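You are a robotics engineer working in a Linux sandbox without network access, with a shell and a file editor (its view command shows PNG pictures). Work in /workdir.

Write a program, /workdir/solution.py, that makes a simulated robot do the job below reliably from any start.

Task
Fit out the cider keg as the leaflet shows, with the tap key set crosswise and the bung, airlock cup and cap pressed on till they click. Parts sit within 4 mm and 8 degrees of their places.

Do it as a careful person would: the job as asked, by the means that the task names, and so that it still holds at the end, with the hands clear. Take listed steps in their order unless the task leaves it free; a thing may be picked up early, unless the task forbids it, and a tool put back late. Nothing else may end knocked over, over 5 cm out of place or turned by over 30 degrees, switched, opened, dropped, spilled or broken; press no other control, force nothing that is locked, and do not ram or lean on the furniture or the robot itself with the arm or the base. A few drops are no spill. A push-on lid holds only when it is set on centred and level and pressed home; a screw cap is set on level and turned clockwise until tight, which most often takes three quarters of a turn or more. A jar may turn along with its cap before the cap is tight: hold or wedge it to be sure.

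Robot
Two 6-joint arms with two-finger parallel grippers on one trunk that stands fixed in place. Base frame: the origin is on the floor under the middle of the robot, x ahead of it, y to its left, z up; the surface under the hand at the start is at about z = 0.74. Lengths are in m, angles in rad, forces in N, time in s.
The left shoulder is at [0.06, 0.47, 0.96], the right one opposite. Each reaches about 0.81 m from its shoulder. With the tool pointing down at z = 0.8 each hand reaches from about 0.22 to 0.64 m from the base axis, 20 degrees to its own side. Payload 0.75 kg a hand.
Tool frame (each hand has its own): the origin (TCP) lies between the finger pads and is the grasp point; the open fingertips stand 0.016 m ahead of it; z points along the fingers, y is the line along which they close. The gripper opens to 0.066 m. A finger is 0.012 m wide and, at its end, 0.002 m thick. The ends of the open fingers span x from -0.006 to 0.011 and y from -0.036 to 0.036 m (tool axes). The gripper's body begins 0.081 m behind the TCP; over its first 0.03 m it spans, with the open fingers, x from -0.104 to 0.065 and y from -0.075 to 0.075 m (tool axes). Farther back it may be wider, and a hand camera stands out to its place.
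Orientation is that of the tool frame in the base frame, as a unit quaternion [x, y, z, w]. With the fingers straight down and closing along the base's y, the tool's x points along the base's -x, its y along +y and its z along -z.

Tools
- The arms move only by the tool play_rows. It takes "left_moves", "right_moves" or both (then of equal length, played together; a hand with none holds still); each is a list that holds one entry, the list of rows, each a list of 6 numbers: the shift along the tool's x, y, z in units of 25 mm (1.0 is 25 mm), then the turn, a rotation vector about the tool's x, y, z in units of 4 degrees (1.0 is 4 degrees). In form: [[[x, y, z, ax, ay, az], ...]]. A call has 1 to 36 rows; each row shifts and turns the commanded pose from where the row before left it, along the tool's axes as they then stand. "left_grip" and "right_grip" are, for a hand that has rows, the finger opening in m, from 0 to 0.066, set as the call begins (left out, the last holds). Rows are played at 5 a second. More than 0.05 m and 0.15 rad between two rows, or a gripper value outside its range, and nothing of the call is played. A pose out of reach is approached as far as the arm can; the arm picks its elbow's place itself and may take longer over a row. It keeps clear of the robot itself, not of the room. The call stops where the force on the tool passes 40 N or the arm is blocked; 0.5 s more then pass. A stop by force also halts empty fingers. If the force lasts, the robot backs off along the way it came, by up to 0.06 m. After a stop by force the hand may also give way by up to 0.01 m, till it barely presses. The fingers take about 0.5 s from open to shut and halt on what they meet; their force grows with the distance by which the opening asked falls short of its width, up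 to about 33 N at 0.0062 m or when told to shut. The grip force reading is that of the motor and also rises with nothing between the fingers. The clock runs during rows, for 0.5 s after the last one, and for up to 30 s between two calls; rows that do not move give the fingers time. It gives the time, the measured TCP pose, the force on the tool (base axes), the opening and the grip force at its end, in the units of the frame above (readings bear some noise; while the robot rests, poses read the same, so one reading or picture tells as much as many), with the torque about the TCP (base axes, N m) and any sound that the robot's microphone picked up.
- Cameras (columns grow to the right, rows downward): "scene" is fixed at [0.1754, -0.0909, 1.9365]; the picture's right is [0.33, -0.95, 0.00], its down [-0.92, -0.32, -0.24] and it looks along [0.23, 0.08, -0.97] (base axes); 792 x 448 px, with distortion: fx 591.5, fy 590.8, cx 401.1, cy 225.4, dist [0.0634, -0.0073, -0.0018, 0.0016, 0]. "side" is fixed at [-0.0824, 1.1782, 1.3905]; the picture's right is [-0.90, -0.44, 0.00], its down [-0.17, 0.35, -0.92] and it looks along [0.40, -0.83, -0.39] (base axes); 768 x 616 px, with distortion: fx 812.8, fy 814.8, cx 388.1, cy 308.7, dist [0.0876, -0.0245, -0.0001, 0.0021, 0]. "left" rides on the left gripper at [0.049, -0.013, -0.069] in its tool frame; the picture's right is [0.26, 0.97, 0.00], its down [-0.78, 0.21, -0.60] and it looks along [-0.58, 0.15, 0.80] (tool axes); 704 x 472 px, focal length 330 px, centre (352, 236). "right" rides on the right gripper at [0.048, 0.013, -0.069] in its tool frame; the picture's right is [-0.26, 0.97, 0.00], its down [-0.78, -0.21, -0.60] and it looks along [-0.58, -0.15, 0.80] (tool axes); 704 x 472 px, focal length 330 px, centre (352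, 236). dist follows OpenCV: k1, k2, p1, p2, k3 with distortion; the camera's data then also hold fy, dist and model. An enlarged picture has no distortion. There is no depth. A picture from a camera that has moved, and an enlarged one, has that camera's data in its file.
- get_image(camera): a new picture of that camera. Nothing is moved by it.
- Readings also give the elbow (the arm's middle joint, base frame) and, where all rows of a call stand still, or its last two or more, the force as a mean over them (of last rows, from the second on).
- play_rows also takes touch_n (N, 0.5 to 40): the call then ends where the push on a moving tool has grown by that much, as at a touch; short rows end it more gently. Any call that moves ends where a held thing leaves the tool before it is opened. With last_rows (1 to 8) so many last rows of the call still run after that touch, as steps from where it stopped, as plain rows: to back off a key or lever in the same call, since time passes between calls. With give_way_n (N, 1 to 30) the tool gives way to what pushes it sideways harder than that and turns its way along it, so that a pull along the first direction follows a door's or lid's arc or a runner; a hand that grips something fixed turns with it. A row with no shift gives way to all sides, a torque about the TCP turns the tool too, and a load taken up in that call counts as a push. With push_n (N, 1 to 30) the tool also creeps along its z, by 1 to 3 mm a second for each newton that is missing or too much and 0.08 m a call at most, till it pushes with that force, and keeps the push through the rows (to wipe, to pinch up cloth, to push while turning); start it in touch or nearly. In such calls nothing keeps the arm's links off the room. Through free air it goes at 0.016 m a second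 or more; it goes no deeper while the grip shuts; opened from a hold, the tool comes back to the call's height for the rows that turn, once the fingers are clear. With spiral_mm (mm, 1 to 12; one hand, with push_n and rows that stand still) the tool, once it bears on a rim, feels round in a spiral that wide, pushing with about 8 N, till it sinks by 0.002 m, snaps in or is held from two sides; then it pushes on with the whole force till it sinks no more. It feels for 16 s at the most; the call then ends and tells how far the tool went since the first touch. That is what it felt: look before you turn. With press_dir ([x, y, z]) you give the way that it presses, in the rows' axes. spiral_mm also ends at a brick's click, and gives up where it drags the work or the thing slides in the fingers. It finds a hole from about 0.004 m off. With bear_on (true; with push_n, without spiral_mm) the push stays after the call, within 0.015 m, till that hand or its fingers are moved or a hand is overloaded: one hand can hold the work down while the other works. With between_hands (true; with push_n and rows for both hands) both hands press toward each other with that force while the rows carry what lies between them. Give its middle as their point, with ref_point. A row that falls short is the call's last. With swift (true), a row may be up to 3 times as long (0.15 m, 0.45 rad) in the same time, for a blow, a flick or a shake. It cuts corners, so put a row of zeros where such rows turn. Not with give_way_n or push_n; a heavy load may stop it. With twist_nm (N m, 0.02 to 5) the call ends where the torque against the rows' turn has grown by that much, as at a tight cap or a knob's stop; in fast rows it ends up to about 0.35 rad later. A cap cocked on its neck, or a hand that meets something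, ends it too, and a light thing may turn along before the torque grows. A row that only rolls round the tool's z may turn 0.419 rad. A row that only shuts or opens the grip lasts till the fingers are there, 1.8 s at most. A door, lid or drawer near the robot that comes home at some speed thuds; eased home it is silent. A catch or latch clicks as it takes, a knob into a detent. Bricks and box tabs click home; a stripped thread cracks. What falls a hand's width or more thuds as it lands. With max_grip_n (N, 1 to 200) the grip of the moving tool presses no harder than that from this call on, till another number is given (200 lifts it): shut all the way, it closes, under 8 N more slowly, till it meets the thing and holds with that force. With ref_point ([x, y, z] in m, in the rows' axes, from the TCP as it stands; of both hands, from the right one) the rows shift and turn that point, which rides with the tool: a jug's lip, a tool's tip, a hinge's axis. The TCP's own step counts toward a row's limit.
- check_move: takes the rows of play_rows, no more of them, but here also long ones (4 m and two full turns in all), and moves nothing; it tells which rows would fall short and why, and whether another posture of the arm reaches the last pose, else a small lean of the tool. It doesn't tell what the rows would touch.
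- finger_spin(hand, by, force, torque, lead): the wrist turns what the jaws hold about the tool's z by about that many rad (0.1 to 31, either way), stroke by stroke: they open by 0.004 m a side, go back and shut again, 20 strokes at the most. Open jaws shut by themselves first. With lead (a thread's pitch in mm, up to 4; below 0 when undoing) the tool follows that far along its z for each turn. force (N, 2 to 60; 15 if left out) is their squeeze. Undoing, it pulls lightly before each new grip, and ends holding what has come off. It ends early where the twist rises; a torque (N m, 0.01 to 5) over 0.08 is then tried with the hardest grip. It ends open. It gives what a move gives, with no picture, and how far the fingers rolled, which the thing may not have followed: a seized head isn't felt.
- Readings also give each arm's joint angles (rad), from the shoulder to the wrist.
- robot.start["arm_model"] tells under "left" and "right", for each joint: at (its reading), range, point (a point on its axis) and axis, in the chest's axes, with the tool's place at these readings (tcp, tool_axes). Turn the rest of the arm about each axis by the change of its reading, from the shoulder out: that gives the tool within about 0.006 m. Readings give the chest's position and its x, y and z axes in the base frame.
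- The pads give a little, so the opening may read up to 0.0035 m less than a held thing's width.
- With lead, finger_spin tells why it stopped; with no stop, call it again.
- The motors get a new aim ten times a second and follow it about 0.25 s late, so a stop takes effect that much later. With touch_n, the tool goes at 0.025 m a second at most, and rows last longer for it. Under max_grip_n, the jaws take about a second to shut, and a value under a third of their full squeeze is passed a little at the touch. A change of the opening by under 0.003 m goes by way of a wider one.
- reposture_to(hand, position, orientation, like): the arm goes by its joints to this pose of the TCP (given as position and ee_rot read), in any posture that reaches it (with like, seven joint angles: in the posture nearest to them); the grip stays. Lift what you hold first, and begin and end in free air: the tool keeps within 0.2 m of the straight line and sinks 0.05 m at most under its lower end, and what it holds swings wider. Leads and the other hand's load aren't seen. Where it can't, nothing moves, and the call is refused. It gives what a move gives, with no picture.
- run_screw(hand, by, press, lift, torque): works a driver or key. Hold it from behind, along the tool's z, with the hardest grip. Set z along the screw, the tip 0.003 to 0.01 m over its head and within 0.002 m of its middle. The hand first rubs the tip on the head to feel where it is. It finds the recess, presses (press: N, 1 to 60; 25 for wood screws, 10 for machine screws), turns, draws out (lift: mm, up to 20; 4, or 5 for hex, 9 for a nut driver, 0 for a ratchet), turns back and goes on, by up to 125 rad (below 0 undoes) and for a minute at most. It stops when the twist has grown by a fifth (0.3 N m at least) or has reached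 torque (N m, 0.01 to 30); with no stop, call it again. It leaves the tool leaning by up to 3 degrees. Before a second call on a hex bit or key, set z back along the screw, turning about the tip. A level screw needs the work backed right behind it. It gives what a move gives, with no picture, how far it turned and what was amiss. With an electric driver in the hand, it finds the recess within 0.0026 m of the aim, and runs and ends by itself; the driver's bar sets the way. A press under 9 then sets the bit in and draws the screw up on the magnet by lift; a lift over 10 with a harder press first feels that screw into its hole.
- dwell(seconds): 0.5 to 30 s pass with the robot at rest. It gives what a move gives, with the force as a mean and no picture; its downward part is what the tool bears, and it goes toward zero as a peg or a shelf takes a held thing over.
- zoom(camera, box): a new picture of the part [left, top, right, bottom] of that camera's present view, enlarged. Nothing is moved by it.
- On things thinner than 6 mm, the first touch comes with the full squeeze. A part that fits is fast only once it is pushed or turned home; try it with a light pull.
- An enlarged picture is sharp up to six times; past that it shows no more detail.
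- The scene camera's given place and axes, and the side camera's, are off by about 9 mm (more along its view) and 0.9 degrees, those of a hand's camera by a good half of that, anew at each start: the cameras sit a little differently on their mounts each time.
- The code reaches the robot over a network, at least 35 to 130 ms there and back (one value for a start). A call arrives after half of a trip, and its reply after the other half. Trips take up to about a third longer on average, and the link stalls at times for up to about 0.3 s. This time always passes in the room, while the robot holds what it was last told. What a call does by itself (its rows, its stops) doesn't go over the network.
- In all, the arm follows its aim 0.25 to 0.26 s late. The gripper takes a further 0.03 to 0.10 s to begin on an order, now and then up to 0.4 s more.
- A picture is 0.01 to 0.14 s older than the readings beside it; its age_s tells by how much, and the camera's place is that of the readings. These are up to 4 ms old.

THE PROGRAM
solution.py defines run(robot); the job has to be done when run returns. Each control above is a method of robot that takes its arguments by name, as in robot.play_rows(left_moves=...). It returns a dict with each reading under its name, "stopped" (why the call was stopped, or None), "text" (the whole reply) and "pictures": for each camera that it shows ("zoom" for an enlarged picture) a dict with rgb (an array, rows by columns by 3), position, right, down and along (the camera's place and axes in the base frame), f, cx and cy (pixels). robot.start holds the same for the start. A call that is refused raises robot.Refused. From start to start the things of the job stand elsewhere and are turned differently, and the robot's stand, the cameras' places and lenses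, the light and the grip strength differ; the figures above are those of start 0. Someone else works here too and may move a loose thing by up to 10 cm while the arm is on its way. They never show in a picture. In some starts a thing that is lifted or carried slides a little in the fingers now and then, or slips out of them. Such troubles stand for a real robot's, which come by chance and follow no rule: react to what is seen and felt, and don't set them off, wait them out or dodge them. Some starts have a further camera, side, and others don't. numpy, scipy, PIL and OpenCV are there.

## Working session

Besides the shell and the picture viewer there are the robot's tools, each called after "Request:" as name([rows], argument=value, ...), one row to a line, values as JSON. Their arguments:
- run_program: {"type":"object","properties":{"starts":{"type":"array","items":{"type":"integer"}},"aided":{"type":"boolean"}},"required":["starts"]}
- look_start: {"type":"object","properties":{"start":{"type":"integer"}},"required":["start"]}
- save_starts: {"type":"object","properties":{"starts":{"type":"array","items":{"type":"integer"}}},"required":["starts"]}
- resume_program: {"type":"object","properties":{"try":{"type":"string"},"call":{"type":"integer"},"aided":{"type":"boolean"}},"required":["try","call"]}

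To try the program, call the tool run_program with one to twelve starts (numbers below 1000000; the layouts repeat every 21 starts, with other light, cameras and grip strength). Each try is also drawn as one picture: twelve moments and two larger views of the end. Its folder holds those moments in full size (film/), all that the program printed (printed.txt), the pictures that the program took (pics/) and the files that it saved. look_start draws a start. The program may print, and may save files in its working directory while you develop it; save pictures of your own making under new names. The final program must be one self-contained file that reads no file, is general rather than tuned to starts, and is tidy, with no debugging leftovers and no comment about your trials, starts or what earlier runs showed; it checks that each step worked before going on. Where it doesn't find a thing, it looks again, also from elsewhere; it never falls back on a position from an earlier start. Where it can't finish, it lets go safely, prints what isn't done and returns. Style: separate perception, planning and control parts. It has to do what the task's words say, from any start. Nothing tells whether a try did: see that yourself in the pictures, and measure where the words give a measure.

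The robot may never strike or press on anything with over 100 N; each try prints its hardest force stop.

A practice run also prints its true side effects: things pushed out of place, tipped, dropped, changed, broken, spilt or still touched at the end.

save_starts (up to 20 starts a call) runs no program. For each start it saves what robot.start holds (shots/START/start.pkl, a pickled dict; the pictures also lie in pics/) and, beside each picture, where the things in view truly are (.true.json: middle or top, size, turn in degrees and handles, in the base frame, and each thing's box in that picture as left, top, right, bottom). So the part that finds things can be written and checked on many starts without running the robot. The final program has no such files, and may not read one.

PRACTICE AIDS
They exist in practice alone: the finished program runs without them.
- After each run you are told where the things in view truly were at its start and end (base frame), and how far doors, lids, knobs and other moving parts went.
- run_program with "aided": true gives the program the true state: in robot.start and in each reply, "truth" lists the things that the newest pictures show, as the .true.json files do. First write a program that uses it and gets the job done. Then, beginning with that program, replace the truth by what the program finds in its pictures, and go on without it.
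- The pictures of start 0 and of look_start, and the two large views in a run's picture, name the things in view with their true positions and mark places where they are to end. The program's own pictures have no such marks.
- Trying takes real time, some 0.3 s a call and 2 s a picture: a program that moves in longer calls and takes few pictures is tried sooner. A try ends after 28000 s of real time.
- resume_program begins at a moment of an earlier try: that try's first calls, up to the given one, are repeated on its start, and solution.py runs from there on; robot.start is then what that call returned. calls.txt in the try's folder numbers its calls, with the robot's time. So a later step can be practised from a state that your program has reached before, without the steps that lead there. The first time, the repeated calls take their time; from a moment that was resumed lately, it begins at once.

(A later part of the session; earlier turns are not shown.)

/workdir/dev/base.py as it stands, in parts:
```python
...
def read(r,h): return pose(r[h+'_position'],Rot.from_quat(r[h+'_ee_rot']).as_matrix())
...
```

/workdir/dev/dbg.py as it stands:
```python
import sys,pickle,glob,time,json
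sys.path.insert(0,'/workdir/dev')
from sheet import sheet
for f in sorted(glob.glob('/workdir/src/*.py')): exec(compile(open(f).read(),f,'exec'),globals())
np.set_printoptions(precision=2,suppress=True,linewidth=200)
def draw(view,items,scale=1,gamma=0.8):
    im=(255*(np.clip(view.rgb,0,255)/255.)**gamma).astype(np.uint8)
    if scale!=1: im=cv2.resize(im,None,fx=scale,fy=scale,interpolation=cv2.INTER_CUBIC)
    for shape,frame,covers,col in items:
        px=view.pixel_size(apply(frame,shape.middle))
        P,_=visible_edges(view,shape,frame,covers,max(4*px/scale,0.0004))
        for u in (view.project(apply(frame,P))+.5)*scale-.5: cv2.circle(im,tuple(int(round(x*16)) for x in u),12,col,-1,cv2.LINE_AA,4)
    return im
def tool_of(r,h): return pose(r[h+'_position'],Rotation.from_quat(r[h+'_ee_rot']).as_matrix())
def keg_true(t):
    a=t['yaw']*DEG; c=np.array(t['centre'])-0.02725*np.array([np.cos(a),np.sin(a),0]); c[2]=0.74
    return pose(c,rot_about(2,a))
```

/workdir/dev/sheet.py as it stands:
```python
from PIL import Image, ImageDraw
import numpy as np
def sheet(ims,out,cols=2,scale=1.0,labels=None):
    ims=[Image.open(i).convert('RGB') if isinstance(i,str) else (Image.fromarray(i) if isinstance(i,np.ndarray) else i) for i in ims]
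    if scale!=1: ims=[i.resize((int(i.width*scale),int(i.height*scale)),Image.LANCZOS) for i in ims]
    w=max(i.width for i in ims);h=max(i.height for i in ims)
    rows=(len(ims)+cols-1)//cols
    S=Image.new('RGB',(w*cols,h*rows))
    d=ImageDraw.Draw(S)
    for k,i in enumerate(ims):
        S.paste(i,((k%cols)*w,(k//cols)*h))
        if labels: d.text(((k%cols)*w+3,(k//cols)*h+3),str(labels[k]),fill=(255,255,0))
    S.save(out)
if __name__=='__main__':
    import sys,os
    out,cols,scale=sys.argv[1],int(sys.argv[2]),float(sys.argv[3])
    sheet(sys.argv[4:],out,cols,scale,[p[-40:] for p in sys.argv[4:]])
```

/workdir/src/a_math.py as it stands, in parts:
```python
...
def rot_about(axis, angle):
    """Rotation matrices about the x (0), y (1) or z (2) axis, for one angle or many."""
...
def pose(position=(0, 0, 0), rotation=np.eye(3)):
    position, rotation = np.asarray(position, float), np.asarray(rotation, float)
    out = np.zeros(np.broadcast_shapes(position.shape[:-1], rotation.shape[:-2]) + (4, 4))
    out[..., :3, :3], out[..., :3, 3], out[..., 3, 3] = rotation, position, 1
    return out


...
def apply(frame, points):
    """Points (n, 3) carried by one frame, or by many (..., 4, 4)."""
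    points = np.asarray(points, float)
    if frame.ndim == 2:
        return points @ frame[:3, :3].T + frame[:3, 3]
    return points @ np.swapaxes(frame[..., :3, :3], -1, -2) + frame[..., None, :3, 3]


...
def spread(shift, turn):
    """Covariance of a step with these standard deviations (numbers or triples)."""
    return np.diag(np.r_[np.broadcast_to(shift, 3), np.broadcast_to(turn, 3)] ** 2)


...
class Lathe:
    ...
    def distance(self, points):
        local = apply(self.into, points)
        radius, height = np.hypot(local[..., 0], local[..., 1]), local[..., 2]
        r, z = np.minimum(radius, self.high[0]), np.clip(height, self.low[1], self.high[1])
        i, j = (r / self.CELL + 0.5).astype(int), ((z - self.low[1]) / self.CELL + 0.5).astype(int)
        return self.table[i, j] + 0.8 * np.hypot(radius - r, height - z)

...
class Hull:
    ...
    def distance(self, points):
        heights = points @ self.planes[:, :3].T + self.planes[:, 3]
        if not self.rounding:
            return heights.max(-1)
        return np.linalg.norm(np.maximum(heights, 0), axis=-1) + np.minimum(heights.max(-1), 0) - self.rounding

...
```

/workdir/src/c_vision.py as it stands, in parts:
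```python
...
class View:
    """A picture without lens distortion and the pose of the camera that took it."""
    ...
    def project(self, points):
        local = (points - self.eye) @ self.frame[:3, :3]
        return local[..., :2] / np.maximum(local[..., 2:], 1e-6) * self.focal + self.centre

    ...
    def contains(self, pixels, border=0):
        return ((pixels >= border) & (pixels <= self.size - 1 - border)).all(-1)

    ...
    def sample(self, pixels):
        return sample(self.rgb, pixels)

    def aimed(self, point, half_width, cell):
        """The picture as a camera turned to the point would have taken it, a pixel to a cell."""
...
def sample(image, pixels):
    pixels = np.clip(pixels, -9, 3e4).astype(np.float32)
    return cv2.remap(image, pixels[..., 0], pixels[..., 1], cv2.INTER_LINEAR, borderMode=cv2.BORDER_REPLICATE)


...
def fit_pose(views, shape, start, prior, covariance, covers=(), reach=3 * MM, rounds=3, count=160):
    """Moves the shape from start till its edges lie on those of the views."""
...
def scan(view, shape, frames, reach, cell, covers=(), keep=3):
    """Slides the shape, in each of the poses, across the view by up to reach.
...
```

Request:
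run_program(starts=[0,1,2,3,4,5,6,7,8,9,10,11], aided=true)

```text
start 0: the program ran to its end; ended at 9 s after 17 calls; force stops 0; side effects: none; picture: runs/009_start0/film.png
truly, at the start (base frame, m): oak keg middle [0.424, 0.105, 0.831], turned -160.0 degrees; tap key middle [0.545, 0.334, 0.811], turned -112.0 degrees; dial thermometer middle [0.291, 0.416, 0.778], turned -178.0 degrees; airlock bell middle [0.446, -0.281, 0.763], turned 42.0 degrees; bored bung middle [0.403, 0.336, 0.755], turned -109.0 degrees; airlock cup middle [0.323, -0.269, 0.779], turned -42.0 degrees; airlock cap middle [0.434, -0.351, 0.753], turned -129.0 degrees; low fitting block middle [0.54, -0.2, 0.754], turned -90.0 degrees; tall fitting block middle [0.557, 0.364, 0.776], turned -112.0 degrees
truly, at the end (base frame, m): oak keg middle [0.424, 0.105, 0.831], turned -160.0 degrees; tap key middle [0.545, 0.334, 0.811], turned -112.0 degrees; dial thermometer middle [0.291, 0.416, 0.778], turned -178.0 degrees; airlock bell middle [0.446, -0.281, 0.763], turned 42.0 degrees; bored bung middle [0.403, 0.336, 0.755], turned -109.0 degrees; airlock cup middle [0.323, -0.269, 0.779], turned -42.0 degrees; airlock cap middle [0.434, -0.351, 0.753], turned -129.0 degrees

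start 1: the program ran to its end; ended at 9 s after 16 calls; force stops 0; side effects: none; picture: runs/009_start1/film.png
truly, at the start (base frame, m): oak keg middle [0.389, 0.052, 0.831], turned -133.0 degrees; tap key middle [0.619, 0.217, 0.811], turned -115.0 degrees; dial thermometer middle [0.656, 0.155, 0.778], turned 153.0 degrees; airlock bell middle [0.573, -0.348, 0.763], turned 146.0 degrees; bored bung middle [0.393, 0.358, 0.755], turned 50.0 degrees; airlock cup middle [0.626, 0.025, 0.779], turned -132.0 degrees; airlock cap middle [0.457, -0.339, 0.753], turned -56.0 degrees; low fitting block middle [0.54, -0.2, 0.754], turned -90.0 degrees
truly, at the end (base frame, m): oak keg middle [0.389, 0.052, 0.831], turned -133.0 degrees; tap key middle [0.619, 0.217, 0.811], turned -115.0 degrees; dial thermometer middle [0.656, 0.155, 0.778], turned 153.0 degrees; airlock bell middle [0.573, -0.348, 0.763], turned 146.0 degrees; bored bung middle [0.393, 0.358, 0.755], turned 50.0 degrees; airlock cup middle [0.626, 0.025, 0.779], turned -132.0 degrees; airlock cap middle [0.457, -0.339, 0.753], turned -56.0 degrees

start 2: the program ran to its end; ended at 10 s after 16 calls; force stops 0; side effects: none; picture: runs/009_start2/film.png
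truly, at the start (base frame, m): oak keg middle [0.47, -0.101, 0.831], turned 52.0 degrees; tap key middle [0.638, 0.147, 0.811], turned -64.0 degrees; dial thermometer middle [0.476, 0.417, 0.778], turned -38.0 degrees; airlock bell middle [0.456, -0.295, 0.763], turned -92.0 degrees; bored bung middle [0.427, 0.088, 0.755], turned -91.0 degrees; airlock cup middle [0.588, -0.422, 0.779], turned 28.0 degrees; airlock cap middle [0.379, -0.354, 0.753], turned 96.0 degrees; low fitting block middle [0.54, -0.3, 0.754], turned -90.0 degrees
truly, at the end (base frame, m): oak keg middle [0.47, -0.101, 0.831], turned 52.0 degrees; tap key middle [0.638, 0.147, 0.811], turned -64.0 degrees; dial thermometer middle [0.476, 0.417, 0.778], turned -38.0 degrees; airlock bell middle [0.456, -0.295, 0.763], turned -92.0 degrees; bored bung middle [0.427, 0.088, 0.755], turned -91.0 degrees; airlock cup middle [0.588, -0.422, 0.779], turned 28.0 degrees; airlock cap middle [0.379, -0.354, 0.753], turned 96.0 degrees

start 3: the program ran to its end; ended at 9 s after 17 calls; force stops 0; side effects: none; picture: runs/009_start3/film.png
truly, at the start (base frame, m): oak keg middle [0.382, 0.025, 0.831], turned 103.0 degrees; tap key middle [0.579, 0.273, 0.811], turned -97.0 degrees; dial thermometer middle [0.605, 0.214, 0.778], turned -75.0 degrees; airlock bell middle [0.555, -0.126, 0.763], turned 78.0 degrees; bored bung middle [0.397, 0.309, 0.755], turned -70.0 degrees; airlock cup middle [0.554, -0.074, 0.779], turned -13.0 degrees; airlock cap middle [0.54, -0.419, 0.753], turned 30.0 degrees; low fitting block middle [0.54, -0.25, 0.754], turned -90.0 degrees; tall fitting block middle [0.583, 0.306, 0.776], turned -97.0 degrees
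truly, at the end (base frame, m): oak keg middle [0.382, 0.025, 0.831], turned 103.0 degrees; tap key middle [0.579, 0.273, 0.811], turned -97.0 degrees; dial thermometer middle [0.605, 0.214, 0.778], turned -75.0 degrees; airlock bell middle [0.555, -0.126, 0.763], turned 78.0 degrees; bored bung middle [0.397, 0.309, 0.755], turned -70.0 degrees; airlock cup middle [0.554, -0.074, 0.779], turned -13.0 degrees; airlock cap middle [0.54, -0.419, 0.753], turned 30.0 degrees

start 4: the program ran to its end; ended at 9 s after 15 calls; force stops 0; side effects: none; picture: runs/009_start4/film.png
truly, at the start (base frame, m): oak keg middle [0.421, -0.026, 0.831], turned -13.0 degrees; tap key middle [0.536, 0.133, 0.811], turned -88.0 degrees; dial thermometer middle [0.347, 0.213, 0.778], turned 114.0 degrees; airlock bell middle [0.638, -0.097, 0.763], turned 5.0 degrees; bored bung middle [0.69, 0.22, 0.755], turned 104.0 degrees; airlock cup middle [0.592, -0.393, 0.779], turned -5.0 degrees; airlock cap middle [0.403, -0.236, 0.753], turned -53.0 degrees
truly, at the end (base frame, m): oak keg middle [0.421, -0.026, 0.831], turned -13.0 degrees; tap key middle [0.536, 0.133, 0.811], turned -88.0 degrees; dial thermometer middle [0.347, 0.213, 0.778], turned 114.0 degrees; airlock bell middle [0.638, -0.097, 0.763], turned 5.0 degrees; bored bung middle [0.69, 0.22, 0.755], turned 104.0 degrees; airlock cup middle [0.592, -0.393, 0.779], turned -5.0 degrees; airlock cap middle [0.403, -0.236, 0.753], turned -53.0 degrees

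start 5: the program ran to its end; ended at 10 s after 15 calls; force stops 0; side effects: none; picture: runs/009_start5/film.png
truly, at the start (base frame, m): oak keg middle [0.37, -0.064, 0.831], turned 3.0 degrees; tap key middle [0.626, 0.135, 0.811], turned -93.0 degrees; dial thermometer middle [0.343, 0.226, 0.778], turned -76.0 degrees; airlock bell middle [0.501, 0.127, 0.763], turned -32.0 degrees; bored bung middle [0.473, 0.281, 0.755], turned -10.0 degrees; airlock cup middle [0.494, -0.185, 0.779], turned 8.0 degrees; airlock cap middle [0.372, -0.249, 0.753], turned 27.0 degrees
truly, at the end (base frame, m): oak keg middle [0.37, -0.064, 0.831], turned 3.0 degrees; tap key middle [0.626, 0.135, 0.811], turned -93.0 degrees; dial thermometer middle [0.343, 0.226, 0.778], turned -76.0 degrees; airlock bell middle [0.501, 0.127, 0.763], turned -32.0 degrees; bored bung middle [0.473, 0.281, 0.755], turned -10.0 degrees; airlock cup middle [0.494, -0.185, 0.779], turned 8.0 degrees; airlock cap middle [0.372, -0.249, 0.753], turned 27.0 degrees

start 6: the program ran to its end; ended at 7 s after 16 calls; force stops 0; side effects: none; picture: runs/009_start6/film.png
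truly, at the start (base frame, m): oak keg middle [0.383, -0.084, 0.831], turned -6.0 degrees; tap key middle [0.546, 0.287, 0.811], turned -74.0 degrees; dial thermometer middle [0.365, 0.322, 0.778], turned -133.0 degrees; airlock bell middle [0.589, -0.106, 0.763], turned -64.0 degrees; bored bung middle [0.601, 0.108, 0.755], turned 83.0 degrees; airlock cup middle [0.585, -0.417, 0.779], turned 128.0 degrees; airlock cap middle [0.411, -0.267, 0.753], turned 26.0 degrees; low fitting block middle [0.54, -0.25, 0.754], turned -90.0 degrees
truly, at the end (base frame, m): oak keg middle [0.383, -0.084, 0.831], turned -6.0 degrees; tap key middle [0.546, 0.287, 0.811], turned -74.0 degrees; dial thermometer middle [0.365, 0.322, 0.778], turned -133.0 degrees; airlock bell middle [0.589, -0.106, 0.763], turned -64.0 degrees; bored bung middle [0.601, 0.108, 0.755], turned 83.0 degrees; airlock cup middle [0.585, -0.417, 0.779], turned 128.0 degrees; airlock cap middle [0.411, -0.267, 0.753], turned 26.0 degrees

start 7: the program ran to its end; ended at 10 s after 18 calls; force stops 0; side effects: none; picture: runs/009_start7/film.png
truly, at the start (base frame, m): oak keg middle [0.351, 0.017, 0.831], turned 99.0 degrees; tap key middle [0.604, 0.274, 0.811], turned -95.0 degrees; dial thermometer middle [0.624, 0.468, 0.778], turned -15.0 degrees; airlock bell middle [0.567, 0.201, 0.763], turned -171.0 degrees; bored bung middle [0.312, 0.233, 0.755], turned -143.0 degrees; airlock cup middle [0.512, 0.127, 0.779], turned 22.0 degrees; airlock cap middle [0.444, -0.27, 0.753], turned -114.0 degrees; low fitting block middle [0.54, -0.15, 0.754], turned -90.0 degrees; tall fitting block middle [0.607, 0.307, 0.776], turned -95.0 degrees; leaflet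 middle [0.729, -0.138, 0.873], turned -90.0 degrees
truly, at the end (base frame, m): oak keg middle [0.351, 0.017, 0.831], turned 99.0 degrees; tap key middle [0.604, 0.274, 0.811], turned -95.0 degrees; dial thermometer middle [0.624, 0.468, 0.778], turned -15.0 degrees; airlock bell middle [0.567, 0.201, 0.763], turned -171.0 degrees; bored bung middle [0.312, 0.233, 0.755], turned -143.0 degrees; airlock cup middle [0.512, 0.127, 0.779], turned 22.0 degrees; airlock cap middle [0.444, -0.27, 0.753], turned -114.0 degrees

start 8: the program ran to its end; ended at 10 s after 17 calls; force stops 0; side effects: none; picture: runs/009_start8/film.png
truly, at the start (base frame, m): oak keg middle [0.543, -0.035, 0.831], turned -66.0 degrees; tap key middle [0.535, 0.296, 0.811], turned -80.0 degrees; dial thermometer middle [0.461, 0.334, 0.778], turned 132.0 degrees; airlock bell middle [0.517, -0.291, 0.763], turned -22.0 degrees; bored bung middle [0.293, 0.251, 0.755], turned -171.0 degrees; airlock cup middle [0.343, -0.269, 0.779], turned 78.0 degrees; airlock cap middle [0.411, -0.258, 0.753], turned 58.0 degrees; tall fitting block middle [0.529, 0.329, 0.776], turned -80.0 degrees; low fitting block middle [0.59, -0.25, 0.754], turned -90.0 degrees
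truly, at the end (base frame, m): oak keg middle [0.543, -0.035, 0.831], turned -66.0 degrees; tap key middle [0.535, 0.296, 0.811], turned -80.0 degrees; dial thermometer middle [0.461, 0.334, 0.778], turned 132.0 degrees; airlock bell middle [0.517, -0.291, 0.763], turned -22.0 degrees; bored bung middle [0.293, 0.251, 0.755], turned -171.0 degrees; airlock cup middle [0.343, -0.269, 0.779], turned 78.0 degrees; airlock cap middle [0.411, -0.258, 0.753], turned 58.0 degrees

start 9: the program ran to its end; ended at 10 s after 17 calls; force stops 0; side effects: none; picture: runs/009_start9/film.png
truly, at the start (base frame, m): oak keg middle [0.577, 0.142, 0.831], turned 2.0 degrees; tap key middle [0.53, 0.333, 0.811], turned -117.0 degrees; dial thermometer middle [0.359, 0.506, 0.778], turned 151.0 degrees; airlock bell middle [0.501, -0.039, 0.763], turned 63.0 degrees; bored bung middle [0.355, 0.013, 0.755], turned 81.0 degrees; airlock cup middle [0.428, -0.029, 0.779], turned 54.0 degrees; airlock cap middle [0.435, -0.299, 0.753], turned 154.0 degrees; low fitting block middle [0.54, -0.2, 0.754], turned -90.0 degrees; tall fitting block middle [0.545, 0.363, 0.776], turned -117.0 degrees
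truly, at the end (base frame, m): oak keg middle [0.577, 0.142, 0.831], turned 2.0 degrees; tap key middle [0.53, 0.333, 0.811], turned -117.0 degrees; dial thermometer middle [0.359, 0.506, 0.778], turned 151.0 degrees; airlock bell middle [0.501, -0.039, 0.763], turned 63.0 degrees; bored bung middle [0.355, 0.013, 0.755], turned 81.0 degrees; airlock cup middle [0.428, -0.029, 0.779], turned 54.0 degrees; airlock cap middle [0.435, -0.299, 0.753], turned 154.0 degrees

start 10: the program ran to its end; ended at 9 s after 17 calls; force stops 0; side effects: none; picture: runs/009_start10/film.png
truly, at the start (base frame, m): oak keg middle [0.563, -0.198, 0.831], turned 111.0 degrees; tap key middle [0.636, 0.114, 0.811], turned -54.0 degrees; dial thermometer middle [0.34, 0.253, 0.778], turned -49.0 degrees; airlock bell middle [0.281, -0.212, 0.763], turned -13.0 degrees; bored bung middle [0.337, 0.148, 0.755], turned 55.0 degrees; airlock cup middle [0.376, -0.217, 0.779], turned 63.0 degrees; airlock cap middle [0.299, -0.331, 0.753], turned -130.0 degrees; low fitting block middle [0.54, -0.4, 0.754], turned -90.0 degrees; tall fitting block middle [0.616, 0.14, 0.776], turned -54.0 degrees
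truly, at the end (base frame, m): oak keg middle [0.563, -0.198, 0.831], turned 111.0 degrees; tap key middle [0.636, 0.114, 0.811], turned -54.0 degrees; dial thermometer middle [0.34, 0.253, 0.778], turned -49.0 degrees; airlock bell middle [0.281, -0.212, 0.763], turned -13.0 degrees; bored bung middle [0.337, 0.148, 0.755], turned 55.0 degrees; airlock cup middle [0.376, -0.217, 0.779], turned 63.0 degrees; airlock cap middle [0.299, -0.331, 0.753], turned -130.0 degrees

start 11: the program ran to its end; ended at 10 s after 17 calls; force stops 0; side effects: none; picture: runs/009_start11/film.png
truly, at the start (base frame, m): oak keg middle [0.526, 0.03, 0.831], turned -3.0 degrees; tap key middle [0.617, 0.168, 0.811], turned -90.0 degrees; dial thermometer middle [0.581, 0.508, 0.778], turned 136.0 degrees; airlock bell middle [0.395, -0.352, 0.763], turned -71.0 degrees; bored bung middle [0.392, 0.164, 0.755], turned -124.0 degrees; airlock cup middle [0.44, -0.11, 0.779], turned -145.0 degrees; airlock cap middle [0.283, -0.284, 0.753], turned 48.0 degrees; low fitting block middle [0.54, -0.2, 0.754], turned -90.0 degrees; tall fitting block middle [0.617, 0.201, 0.776], turned -90.0 degrees
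truly, at the end (base frame, m): oak keg middle [0.526, 0.03, 0.831], turned -3.0 degrees; tap key middle [0.617, 0.168, 0.811], turned -90.0 degrees; dial thermometer middle [0.581, 0.508, 0.778], turned 136.0 degrees; airlock bell middle [0.395, -0.352, 0.763], turned -71.0 degrees; bored bung middle [0.392, 0.164, 0.755], turned -124.0 degrees; airlock cup middle [0.44, -0.11, 0.779], turned -145.0 degrees; airlock cap middle [0.283, -0.284, 0.753], turned 48.0 degrees
```

Request:
run_program(starts=[12,13,14,15,16,17,18,19,20], aided=true)

```text
start 12: the program ran to its end; ended at 10 s after 17 calls; force stops 0; side effects: none; picture: runs/010_start12/film.png
truly, at the start (base frame, m): oak keg middle [0.529, -0.047, 0.831], turned 176.0 degrees; tap key middle [0.497, 0.138, 0.811], turned -72.0 degrees; dial thermometer middle [0.409, 0.157, 0.778], turned -127.0 degrees; airlock bell middle [0.371, -0.309, 0.763], turned -158.0 degrees; bored bung middle [0.584, 0.328, 0.755], turned 140.0 degrees; airlock cup middle [0.363, -0.389, 0.779], turned -100.0 degrees; airlock cap middle [0.564, -0.388, 0.753], turned 165.0 degrees; tall fitting block middle [0.488, 0.169, 0.776], turned -72.0 degrees; low fitting block middle [0.54, -0.3, 0.754], turned -90.0 degrees
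truly, at the end (base frame, m): oak keg middle [0.529, -0.047, 0.831], turned 176.0 degrees; tap key middle [0.497, 0.138, 0.811], turned -72.0 degrees; dial thermometer middle [0.409, 0.157, 0.778], turned -127.0 degrees; airlock bell middle [0.371, -0.309, 0.763], turned -158.0 degrees; bored bung middle [0.584, 0.328, 0.755], turned 140.0 degrees; airlock cup middle [0.363, -0.389, 0.779], turned -100.0 degrees; airlock cap middle [0.564, -0.388, 0.753], turned 165.0 degrees

start 13: the program ran to its end; ended at 9 s after 17 calls; force stops 0; side effects: none; picture: runs/010_start13/film.png
truly, at the start (base frame, m): oak keg middle [0.587, -0.047, 0.831], turned -87.0 degrees; tap key middle [0.633, 0.181, 0.811], turned -91.0 degrees; dial thermometer middle [0.43, 0.421, 0.778], turned -91.0 degrees; airlock bell middle [0.455, -0.353, 0.763], turned -5.0 degrees; bored bung middle [0.313, 0.032, 0.755], turned 154.0 degrees; airlock cup middle [0.466, -0.068, 0.779], turned -3.0 degrees; airlock cap middle [0.45, -0.225, 0.753], turned 49.0 degrees; low fitting block middle [0.59, -0.25, 0.754], turned -90.0 degrees; tall fitting block middle [0.634, 0.214, 0.776], turned -91.0 degrees
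truly, at the end (base frame, m): oak keg middle [0.587, -0.047, 0.831], turned -87.0 degrees; tap key middle [0.633, 0.181, 0.811], turned -91.0 degrees; dial thermometer middle [0.43, 0.421, 0.778], turned -91.0 degrees; airlock bell middle [0.455, -0.353, 0.763], turned -5.0 degrees; bored bung middle [0.313, 0.032, 0.755], turned 154.0 degrees; airlock cup middle [0.466, -0.068, 0.779], turned -3.0 degrees; airlock cap middle [0.45, -0.225, 0.753], turned 49.0 degrees

start 14: the program ran to its end; ended at 8 s after 16 calls; force stops 0; side effects: none; picture: runs/010_start14/film.png
truly, at the start (base frame, m): oak keg middle [0.414, 0.181, 0.831], turned -1.0 degrees; tap key middle [0.549, 0.379, 0.811], turned -88.0 degrees; dial thermometer middle [0.656, 0.432, 0.752], turned -162.0 degrees; airlock bell middle [0.651, 0.083, 0.763], turned 36.0 degrees; bored bung middle [0.439, 0.416, 0.755], turned 33.0 degrees; airlock cup middle [0.343, 0.003, 0.779], turned -136.0 degrees; airlock cap middle [0.451, -0.181, 0.753], turned -69.0 degrees; low fitting block middle [0.54, -0.15, 0.754], turned -90.0 degrees
truly, at the end (base frame, m): oak keg middle [0.414, 0.181, 0.831], turned -1.0 degrees; tap key middle [0.549, 0.379, 0.811], turned -88.0 degrees; dial thermometer middle [0.656, 0.432, 0.752], turned -162.0 degrees; airlock bell middle [0.651, 0.083, 0.763], turned 36.0 degrees; bored bung middle [0.439, 0.416, 0.755], turned 33.0 degrees; airlock cup middle [0.343, 0.003, 0.779], turned -136.0 degrees; airlock cap middle [0.451, -0.181, 0.753], turned -69.0 degrees

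start 15: the program ran to its end; ended at 9 s after 16 calls; force stops 0; side effects: none; picture: runs/010_start15/film.png
truly, at the start (base frame, m): oak keg middle [0.559, -0.077, 0.831], turned -86.0 degrees; tap key middle [0.659, 0.202, 0.811], turned -87.0 degrees; dial thermometer middle [0.537, 0.411, 0.778], turned -67.0 degrees; airlock bell middle [0.477, -0.415, 0.763], turned 63.0 degrees; bored bung middle [0.512, 0.114, 0.755], turned 107.0 degrees; airlock cup middle [0.404, -0.064, 0.779], turned -95.0 degrees; airlock cap middle [0.484, -0.322, 0.753], turned -92.0 degrees; low fitting block middle [0.59, -0.3, 0.754], turned -90.0 degrees
truly, at the end (base frame, m): oak keg middle [0.559, -0.077, 0.831], turned -86.0 degrees; tap key middle [0.659, 0.202, 0.811], turned -87.0 degrees; dial thermometer middle [0.537, 0.411, 0.778], turned -67.0 degrees; airlock bell middle [0.477, -0.415, 0.763], turned 63.0 degrees; bored bung middle [0.512, 0.114, 0.755], turned 107.0 degrees; airlock cup middle [0.404, -0.064, 0.779], turned -95.0 degrees; airlock cap middle [0.484, -0.322, 0.753], turned -92.0 degrees

start 16: the program ran to its end; ended at 10 s after 15 calls; force stops 0; side effects: none; picture: runs/010_start16/film.png
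truly, at the start (base frame, m): oak keg middle [0.504, -0.028, 0.831], turned 19.0 degrees; tap key middle [0.649, 0.212, 0.811], turned -129.0 degrees; dial thermometer middle [0.412, 0.325, 0.778], turned -157.0 degrees; airlock bell middle [0.335, -0.342, 0.763], turned 86.0 degrees; bored bung middle [0.481, 0.152, 0.755], turned 161.0 degrees; airlock cup middle [0.446, -0.225, 0.779], turned 14.0 degrees; airlock cap middle [0.513, -0.336, 0.753], turned 125.0 degrees
truly, at the end (base frame, m): oak keg middle [0.504, -0.028, 0.831], turned 19.0 degrees; tap key middle [0.649, 0.212, 0.811], turned -129.0 degrees; dial thermometer middle [0.412, 0.325, 0.778], turned -157.0 degrees; airlock bell middle [0.335, -0.342, 0.763], turned 86.0 degrees; bored bung middle [0.481, 0.152, 0.755], turned 161.0 degrees; airlock cup middle [0.446, -0.225, 0.779], turned 14.0 degrees; airlock cap middle [0.513, -0.336, 0.753], turned 125.0 degrees

start 17: the program ran to its end; ended at 10 s after 16 calls; force stops 0; side effects: none; picture: runs/010_start17/film.png
truly, at the start (base frame, m): oak keg middle [0.553, -0.054, 0.831], turned -102.0 degrees; tap key middle [0.602, 0.168, 0.811], turned -104.0 degrees; dial thermometer middle [0.548, 0.364, 0.778], turned -24.0 degrees; airlock bell middle [0.4, -0.085, 0.763], turned -156.0 degrees; bored bung middle [0.363, 0.164, 0.755], turned 159.0 degrees; airlock cup middle [0.324, -0.34, 0.779], turned 164.0 degrees; airlock cap middle [0.302, -0.199, 0.753], turned -76.0 degrees; low fitting block middle [0.54, -0.25, 0.754], turned -90.0 degrees
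truly, at the end (base frame, m): oak keg middle [0.553, -0.054, 0.831], turned -102.0 degrees; tap key middle [0.602, 0.168, 0.811], turned -104.0 degrees; dial thermometer middle [0.548, 0.364, 0.778], turned -24.0 degrees; airlock bell middle [0.4, -0.085, 0.763], turned -156.0 degrees; bored bung middle [0.363, 0.164, 0.755], turned 159.0 degrees; airlock cup middle [0.324, -0.34, 0.779], turned 164.0 degrees; airlock cap middle [0.302, -0.199, 0.753], turned -76.0 degrees

start 18: the program ran to its end; ended at 9 s after 17 calls; force stops 0; side effects: none; picture: runs/010_start18/film.png
truly, at the start (base frame, m): oak keg middle [0.473, 0.039, 0.831], turned 24.0 degrees; tap key middle [0.487, 0.299, 0.811], turned -120.0 degrees; dial thermometer middle [0.572, 0.368, 0.79], turned -20.0 degrees; airlock bell middle [0.367, -0.12, 0.763], turned 30.0 degrees; bored bung middle [0.676, 0.158, 0.755], turned 66.0 degrees; airlock cup middle [0.382, -0.177, 0.779], turned -10.0 degrees; airlock cap middle [0.51, -0.284, 0.753], turned 0.0 degrees; tall fitting block middle [0.503, 0.328, 0.776], turned -120.0 degrees; low fitting block middle [0.54, -0.2, 0.754], turned -90.0 degrees
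truly, at the end (base frame, m): oak keg middle [0.473, 0.039, 0.831], turned 24.0 degrees; tap key middle [0.487, 0.299, 0.811], turned -120.0 degrees; dial thermometer middle [0.572, 0.368, 0.79], turned -20.0 degrees; airlock bell middle [0.367, -0.12, 0.763], turned 30.0 degrees; bored bung middle [0.676, 0.158, 0.755], turned 66.0 degrees; airlock cup middle [0.382, -0.177, 0.779], turned -10.0 degrees; airlock cap middle [0.51, -0.284, 0.753], turned 0.0 degrees

start 19: the program ran to its end; ended at 10 s after 16 calls; force stops 0; side effects: none; picture: runs/010_start19/film.png
truly, at the start (base frame, m): oak keg middle [0.503, 0.04, 0.831], turned -13.0 degrees; tap key middle [0.576, 0.255, 0.811], turned -67.0 degrees; dial thermometer middle [0.7, 0.395, 0.778], turned -25.0 degrees; airlock bell middle [0.595, -0.326, 0.763], turned -19.0 degrees; bored bung middle [0.455, 0.212, 0.755], turned 16.0 degrees; airlock cup middle [0.641, -0.112, 0.779], turned -137.0 degrees; airlock cap middle [0.525, -0.328, 0.753], turned 72.0 degrees; low fitting block middle [0.54, -0.2, 0.754], turned -90.0 degrees
truly, at the end (base frame, m): oak keg middle [0.503, 0.04, 0.831], turned -13.0 degrees; tap key middle [0.576, 0.255, 0.811], turned -67.0 degrees; dial thermometer middle [0.7, 0.395, 0.778], turned -25.0 degrees; airlock bell middle [0.595, -0.326, 0.763], turned -19.0 degrees; bored bung middle [0.455, 0.212, 0.755], turned 16.0 degrees; airlock cup middle [0.641, -0.112, 0.779], turned -137.0 degrees; airlock cap middle [0.525, -0.328, 0.753], turned 72.0 degrees

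start 20: the program ran to its end; ended at 10 s after 15 calls; force stops 0; side effects: none; picture: runs/010_start20/film.png
truly, at the start (base frame, m): oak keg middle [0.323, -0.066, 0.831], turned 99.0 degrees; tap key middle [0.573, 0.155, 0.811], turned -104.0 degrees; dial thermometer middle [0.476, 0.46, 0.778], turned 50.0 degrees; airlock bell middle [0.459, -0.416, 0.763], turned -95.0 degrees; bored bung middle [0.447, 0.214, 0.755], turned 170.0 degrees; airlock cup middle [0.474, 0.094, 0.779], turned -160.0 degrees; airlock cap middle [0.568, -0.033, 0.753], turned 132.0 degrees
truly, at the end (base frame, m): oak keg middle [0.323, -0.066, 0.831], turned 99.0 degrees; tap key middle [0.573, 0.155, 0.811], turned -104.0 degrees; dial thermometer middle [0.476, 0.46, 0.778], turned 50.0 degrees; airlock bell middle [0.459, -0.416, 0.763], turned -95.0 degrees; bored bung middle [0.447, 0.214, 0.755], turned 170.0 degrees; airlock cup middle [0.474, 0.094, 0.779], turned -160.0 degrees; airlock cap middle [0.568, -0.033, 0.753], turned 132.0 degrees
```

```bash
cd /workdir; cat > /tmp/a.py <<'E'
exec(open('/workdir/dev/dbg.py').read())
ims=[]
for s in range(21):
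    D=pickle.load(open(glob.glob(f'runs/0[01][09]_start{s}/data.pkl')[0],'rb')); v=View.of(D['out']['one'])
    xs=np.arange(1.0,0.1,-0.004); ys=np.arange(0.8,-0.8,-0.004); P=np.stack([*np.meshgrid(xs,ys,indexing='ij'),np.full((len(xs),len(ys)),0.74)],-1)
    u=v.project(P); ims.append((v.sample(u)*v.contains(u)[...,None]).astype(np.uint8))
sheet(ims,'/tmp/s.png',4,labels=range(21))
E
python /tmp/a.py
```

```text
(no output)
```

View /tmp/s.png

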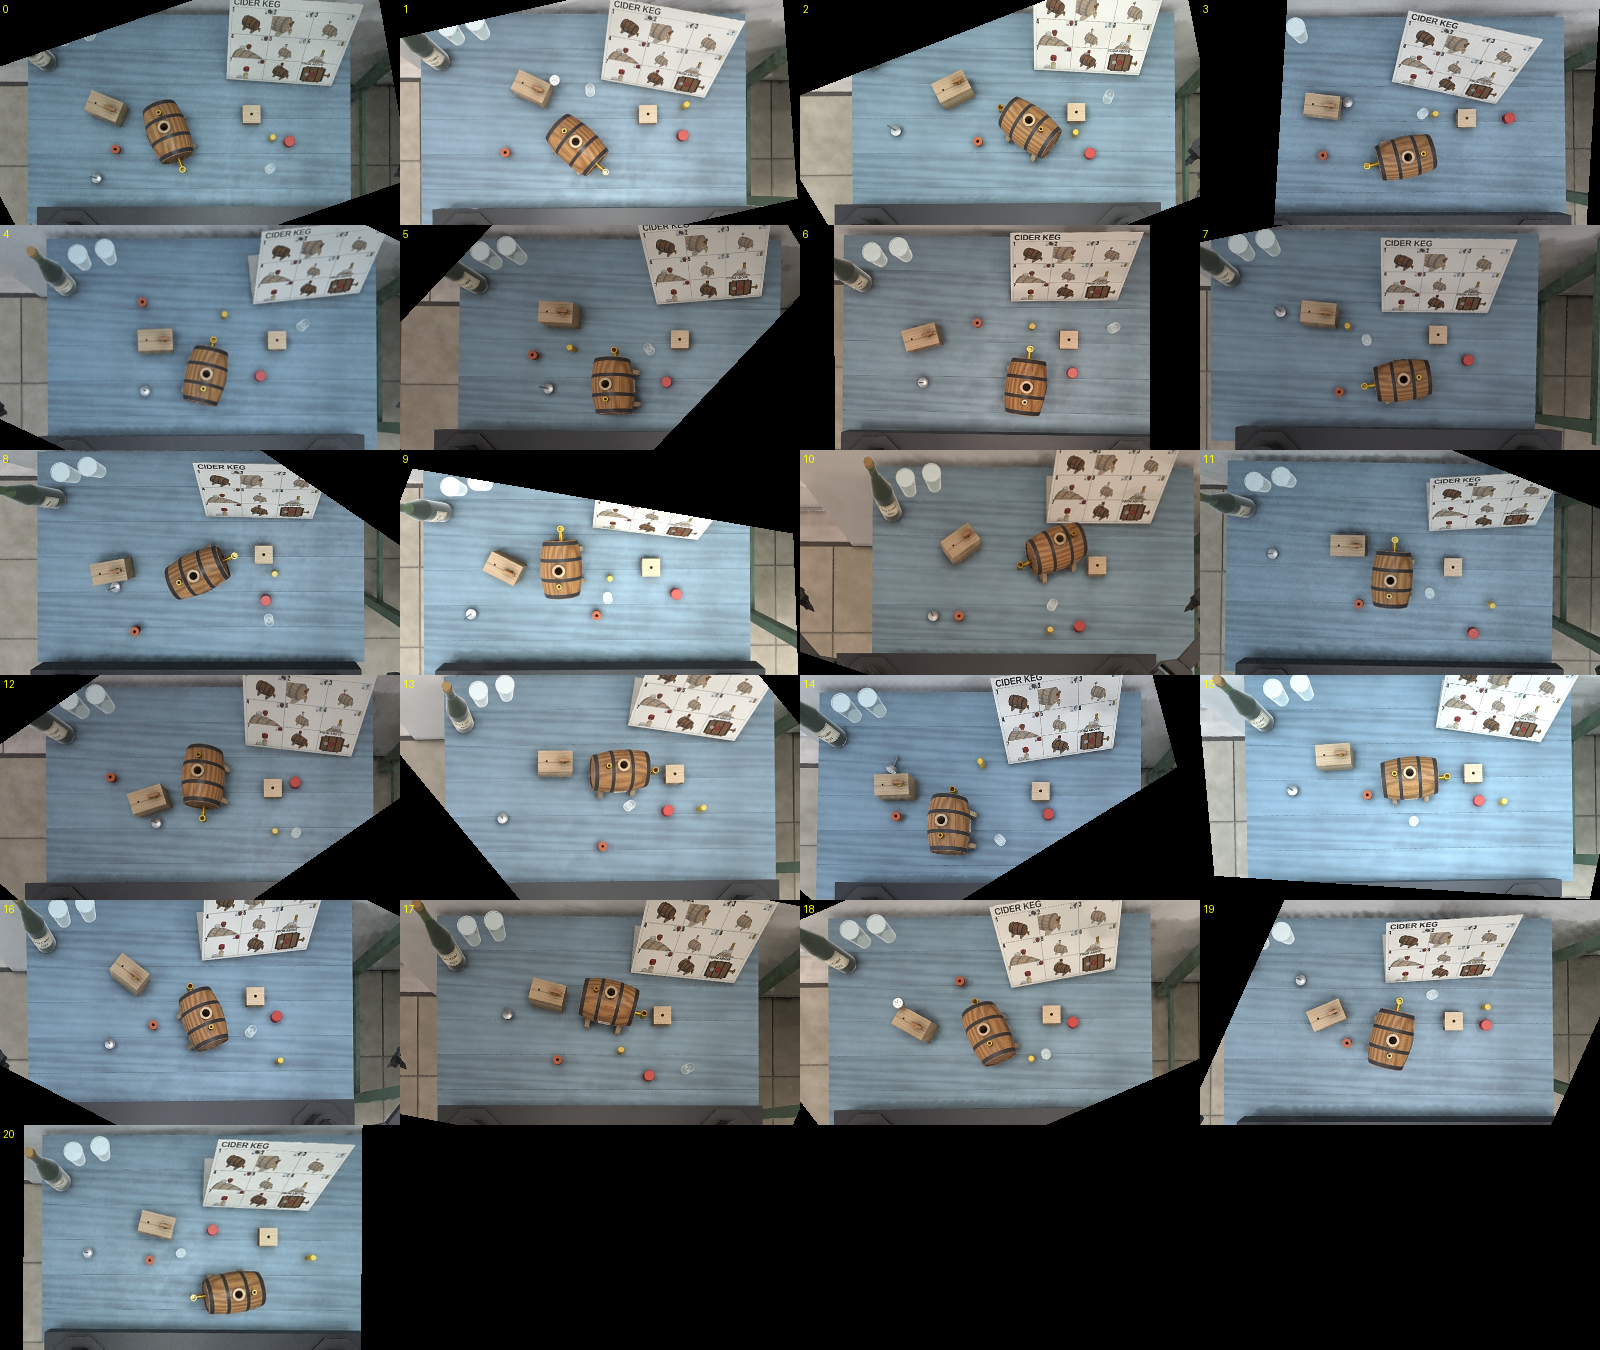

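```bash
cd /workdir; cat >> dev/dbg.py <<'E'
NAMES={'keg':'oak keg','key':'tap key','thermometer':'dial thermometer','bell':'airlock bell','bung':'bored bung','cup':'airlock cup','cap':'airlock cap','low block':'low fitting block','tall block':'tall fitting block','leaflet':'leaflet'}
def true_pose(n,t):
    if n=='keg': return keg_true(t)
    R=rot_about(2,t['yaw']*DEG)@rot_about(0,t.get('tilt',0)*DEG)
    return pose(np.array(t['centre'])-R@SHAPES[n].middle,R)
def scene_data(s): return pickle.load(open(glob.glob(f'/workdir/runs/0[01][09]_start{s}/data.pkl')[0],'rb'))
def crop(view,T,shape,half=0.05,size=200,items=None):
    a,_=view.aimed(apply(T,shape.middle),half,2*half/size); return draw(a,items if items is not None else [(shape,T,[],(0,255,0))],1)
E
cat > /tmp/a.py <<'E'
exec(open('/workdir/dev/dbg.py').read())
ims=[]; C={}
for s in range(21):
    D=scene_data(s); row=[]
    for n in ('key','thermometer','bung','cup','bell','cap','low block','tall block','keg'):
        if NAMES[n] not in D['truth']: continue
        t=D['truth'][NAMES[n]]; T=true_pose(n,t); v=View.of(D['out'][NAMES[n]]); S=SHAPES[n]
        if n=='thermometer' and t['tilt']!=180: print(s,t); continue
        cov=spread((20*MM,20*MM,(10 if n in('keg','tall block') else 3)*MM),1*DEG)
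        f=max((fit_pose([v],S,x,T,cov,reach=2*MM) for _,x in scan(v,S,[T],45*MM,max(S.radius/40,0.8*MM))),key=lambda f:f.score)
        row.append('%s %.2f'%(n,f.score))
        P=S.low+np.random.rand(3000,3)*(S.high-S.low); P=P[S.distance(P)<0]
        col=np.median(v.sample(v.project(apply(f.frame,P))[None])[0],0); tab=np.median(View.of(D['out']['tiles'][0]).rgb.reshape(-1,3),0)
        C.setdefault(n,[]).append(np.r_[col,tab])
        if s in (1,5,9,10,12,15) and n in ('key','thermometer','bung','cup','bell','cap'): ims+= [crop(v,f.frame,S,0.04,130,[]),crop(v,f.frame,S,0.04,130)]
    print(s,' '.join(row))
for n,c in C.items():
    c=np.array(c); ch=lambda x:np.c_[np.log((x[:,0]+10)/(x[:,1]+10)),np.log((x[:,2]+10)/(x[:,1]+10)),np.log(x.max(1)+10)]
    a=ch(c[:,:3]); r=a-ch(c[:,3:]); print(n,'abs',a.mean(0),a.std(0),'rel',r.mean(0),r.std(0),r.min(0),r.max(0))
print(ch(c[:,3:]).mean(0),ch(c[:,3:]).std(0))
sheet(ims,'/tmp/s.png',12)
E
python /tmp/a.py
```

```text
0 key 0.56 thermometer 0.70 bung 0.90 cup 0.55 bell 0.76 cap 0.71 low block 0.79 tall block 0.89 keg 0.88
1 {'name': 'dial thermometer', 'centre': [0.656, 0.155, 0.778], 'size': [0.04, 0.04, 0.076], 'yaw': 153.0, 'tilt': 4, 'foot_top_z': [0.738, 0.818]}
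1 key 0.54 bung 0.93 cup 0.58 bell 0.84 cap 0.86 low block 0.83 keg 0.89
2 key 0.57 thermometer 0.79 bung 0.93 cup 0.57 bell 0.83 cap 0.74 low block 0.82 keg 0.89
3 key 0.71 thermometer 0.88 bung 0.93 cup 0.65 bell 0.81 cap 0.79 low block 0.88 tall block 0.91 keg 0.91
4 key 0.62 thermometer 0.69 bung 0.87 cup 0.57 bell 0.68 cap 0.82 keg 0.89
5 key 0.58 thermometer 0.77 bung 0.82 cup 0.48 bell 0.86 cap 0.87 keg 0.88
6 key 0.74 thermometer 0.88 bung 0.87 cup 0.65 bell 0.85 cap 0.92 low block 0.90 keg 0.90
7 key 0.61 thermometer 0.83 bung 0.95 cup 0.67 bell 0.82 cap 0.77 low block 0.87 tall block 0.90 keg 0.91
8 key 0.68 thermometer 0.85 bung 0.88 cup 0.57 bell 0.80 cap 0.90 low block 0.93 tall block 0.91 keg 0.89
9 key 0.52 thermometer 0.82 bung 0.93 cup 0.50 bell 0.71 cap 0.88 low block 0.86 tall block 0.93 keg 0.90
10 key 0.57 thermometer 0.82 bung 0.88 cup 0.62 bell 0.82 cap 0.86 low block 0.67 tall block 0.88 keg 0.91
11 key 0.77 thermometer 0.86 bung 0.94 cup 0.70 bell 0.76 cap 0.87 low block 0.92 tall block 0.96 keg 0.88
12 key 0.57 thermometer 0.80 bung 0.79 cup 0.60 bell 0.70 cap 0.78 low block 0.88 tall block 0.92 keg 0.87
13 key 0.57 thermometer 0.79 bung 0.88 cup 0.58 bell 0.75 cap 0.83 low block 0.84 tall block 0.91 keg 0.89
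14 {'name': 'dial thermometer', 'centre': [0.656, 0.432, 0.752], 'size': [0.04, 0.04, 0.076], 'yaw': -162.0, 'tilt': 74, 'foot_top_z': [0.719, 0.785]}
14 key 0.59 bung 0.86 cup 0.58 bell 0.84 cap 0.78 low block 0.88 keg 0.88
15 key 0.61 thermometer 0.81 bung 0.95 cup 0.55 bell 0.73 cap 0.72 low block 0.87 keg 0.91
16 key 0.63 thermometer 0.85 bung 0.91 cup 0.53 bell 0.83 cap 0.92 keg 0.89
17 key 0.52 thermometer 0.75 bung 0.92 cup 0.47 bell 0.86 cap 0.64 low block 0.73 keg 0.92
18 {'name': 'dial thermometer', 'centre': [0.572, 0.368, 0.79], 'size': [0.04, 0.04, 0.076], 'yaw': -20.0, 'tilt': 1, 'foot_top_z': [0.751, 0.828]}
18 key 0.57 bung 0.89 cup 0.68 bell 0.82 cap 0.81 low block 0.87 tall block 0.86 keg 0.89
19 key 0.78 thermometer 0.89 bung 0.90 cup 0.66 bell 0.79 cap 0.89 low block 0.90 keg 0.90
20 key 0.69 thermometer 0.76 bung 0.88 cup 0.70 bell 0.85 cap 0.90 keg 0.90
key abs [ 0.26 -0.29  5.13] [0.04 0.07 0.12] rel [ 0.39 -0.36  0.02] [0.03 0.06 0.1 ] [ 0.34 -0.48 -0.16] [ 0.42 -0.26  0.22]
thermometer abs [-0.01  0.    5.16] [0.04 0.03 0.16] rel [ 0.12 -0.07  0.07] [0.02 0.02 0.1 ] [ 0.07 -0.09 -0.1 ] [ 0.14 -0.03  0.29]
bung abs [ 0.54 -0.29  5.25] [0.05 0.04 0.14] rel [ 0.67 -0.36  0.14] [0.03 0.02 0.11] [ 0.59 -0.4  -0.05] [ 0.71 -0.3   0.35]
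cup abs [-0.06  0.02  5.35] [0.04 0.03 0.14] rel [ 0.07 -0.06  0.24] [0.03 0.02 0.1 ] [ 0.01 -0.12  0.08] [ 0.17 -0.02  0.46]
bell abs [ 0.16 -0.64  5.32] [0.05 0.07 0.17] rel [ 0.28 -0.72  0.21] [0.03 0.07 0.17] [ 0.22 -0.83 -0.17] [ 0.32 -0.59  0.5 ]
cap abs [ 0.72 -0.04  5.34] [0.08 0.04 0.12] rel [ 0.84 -0.11  0.23] [0.08 0.03 0.1 ] [ 0.65 -0.14  0.06] [ 0.98 -0.01  0.49]
low block abs [ 0.11 -0.17  5.41] [0.05 0.04 0.11] rel [ 0.23 -0.23  0.29] [0.02 0.02 0.1 ] [ 0.19 -0.26  0.08] [ 0.26 -0.19  0.48]
tall block abs [ 0.14 -0.2   5.19] [0.04 0.04 0.12] rel [ 0.26 -0.26  0.13] [0.02 0.02 0.09] [ 0.22 -0.29 -0.02] [ 0.28 -0.22  0.27]
keg abs [ 0.29 -0.32  5.04] [0.04 0.04 0.12] rel [ 0.42 -0.39 -0.07] [0.02 0.02 0.1 ] [ 0.37 -0.42 -0.23] [ 0.44 -0.35  0.17]
[-0.13  0.07  5.11] [0.05 0.03 0.17]
```

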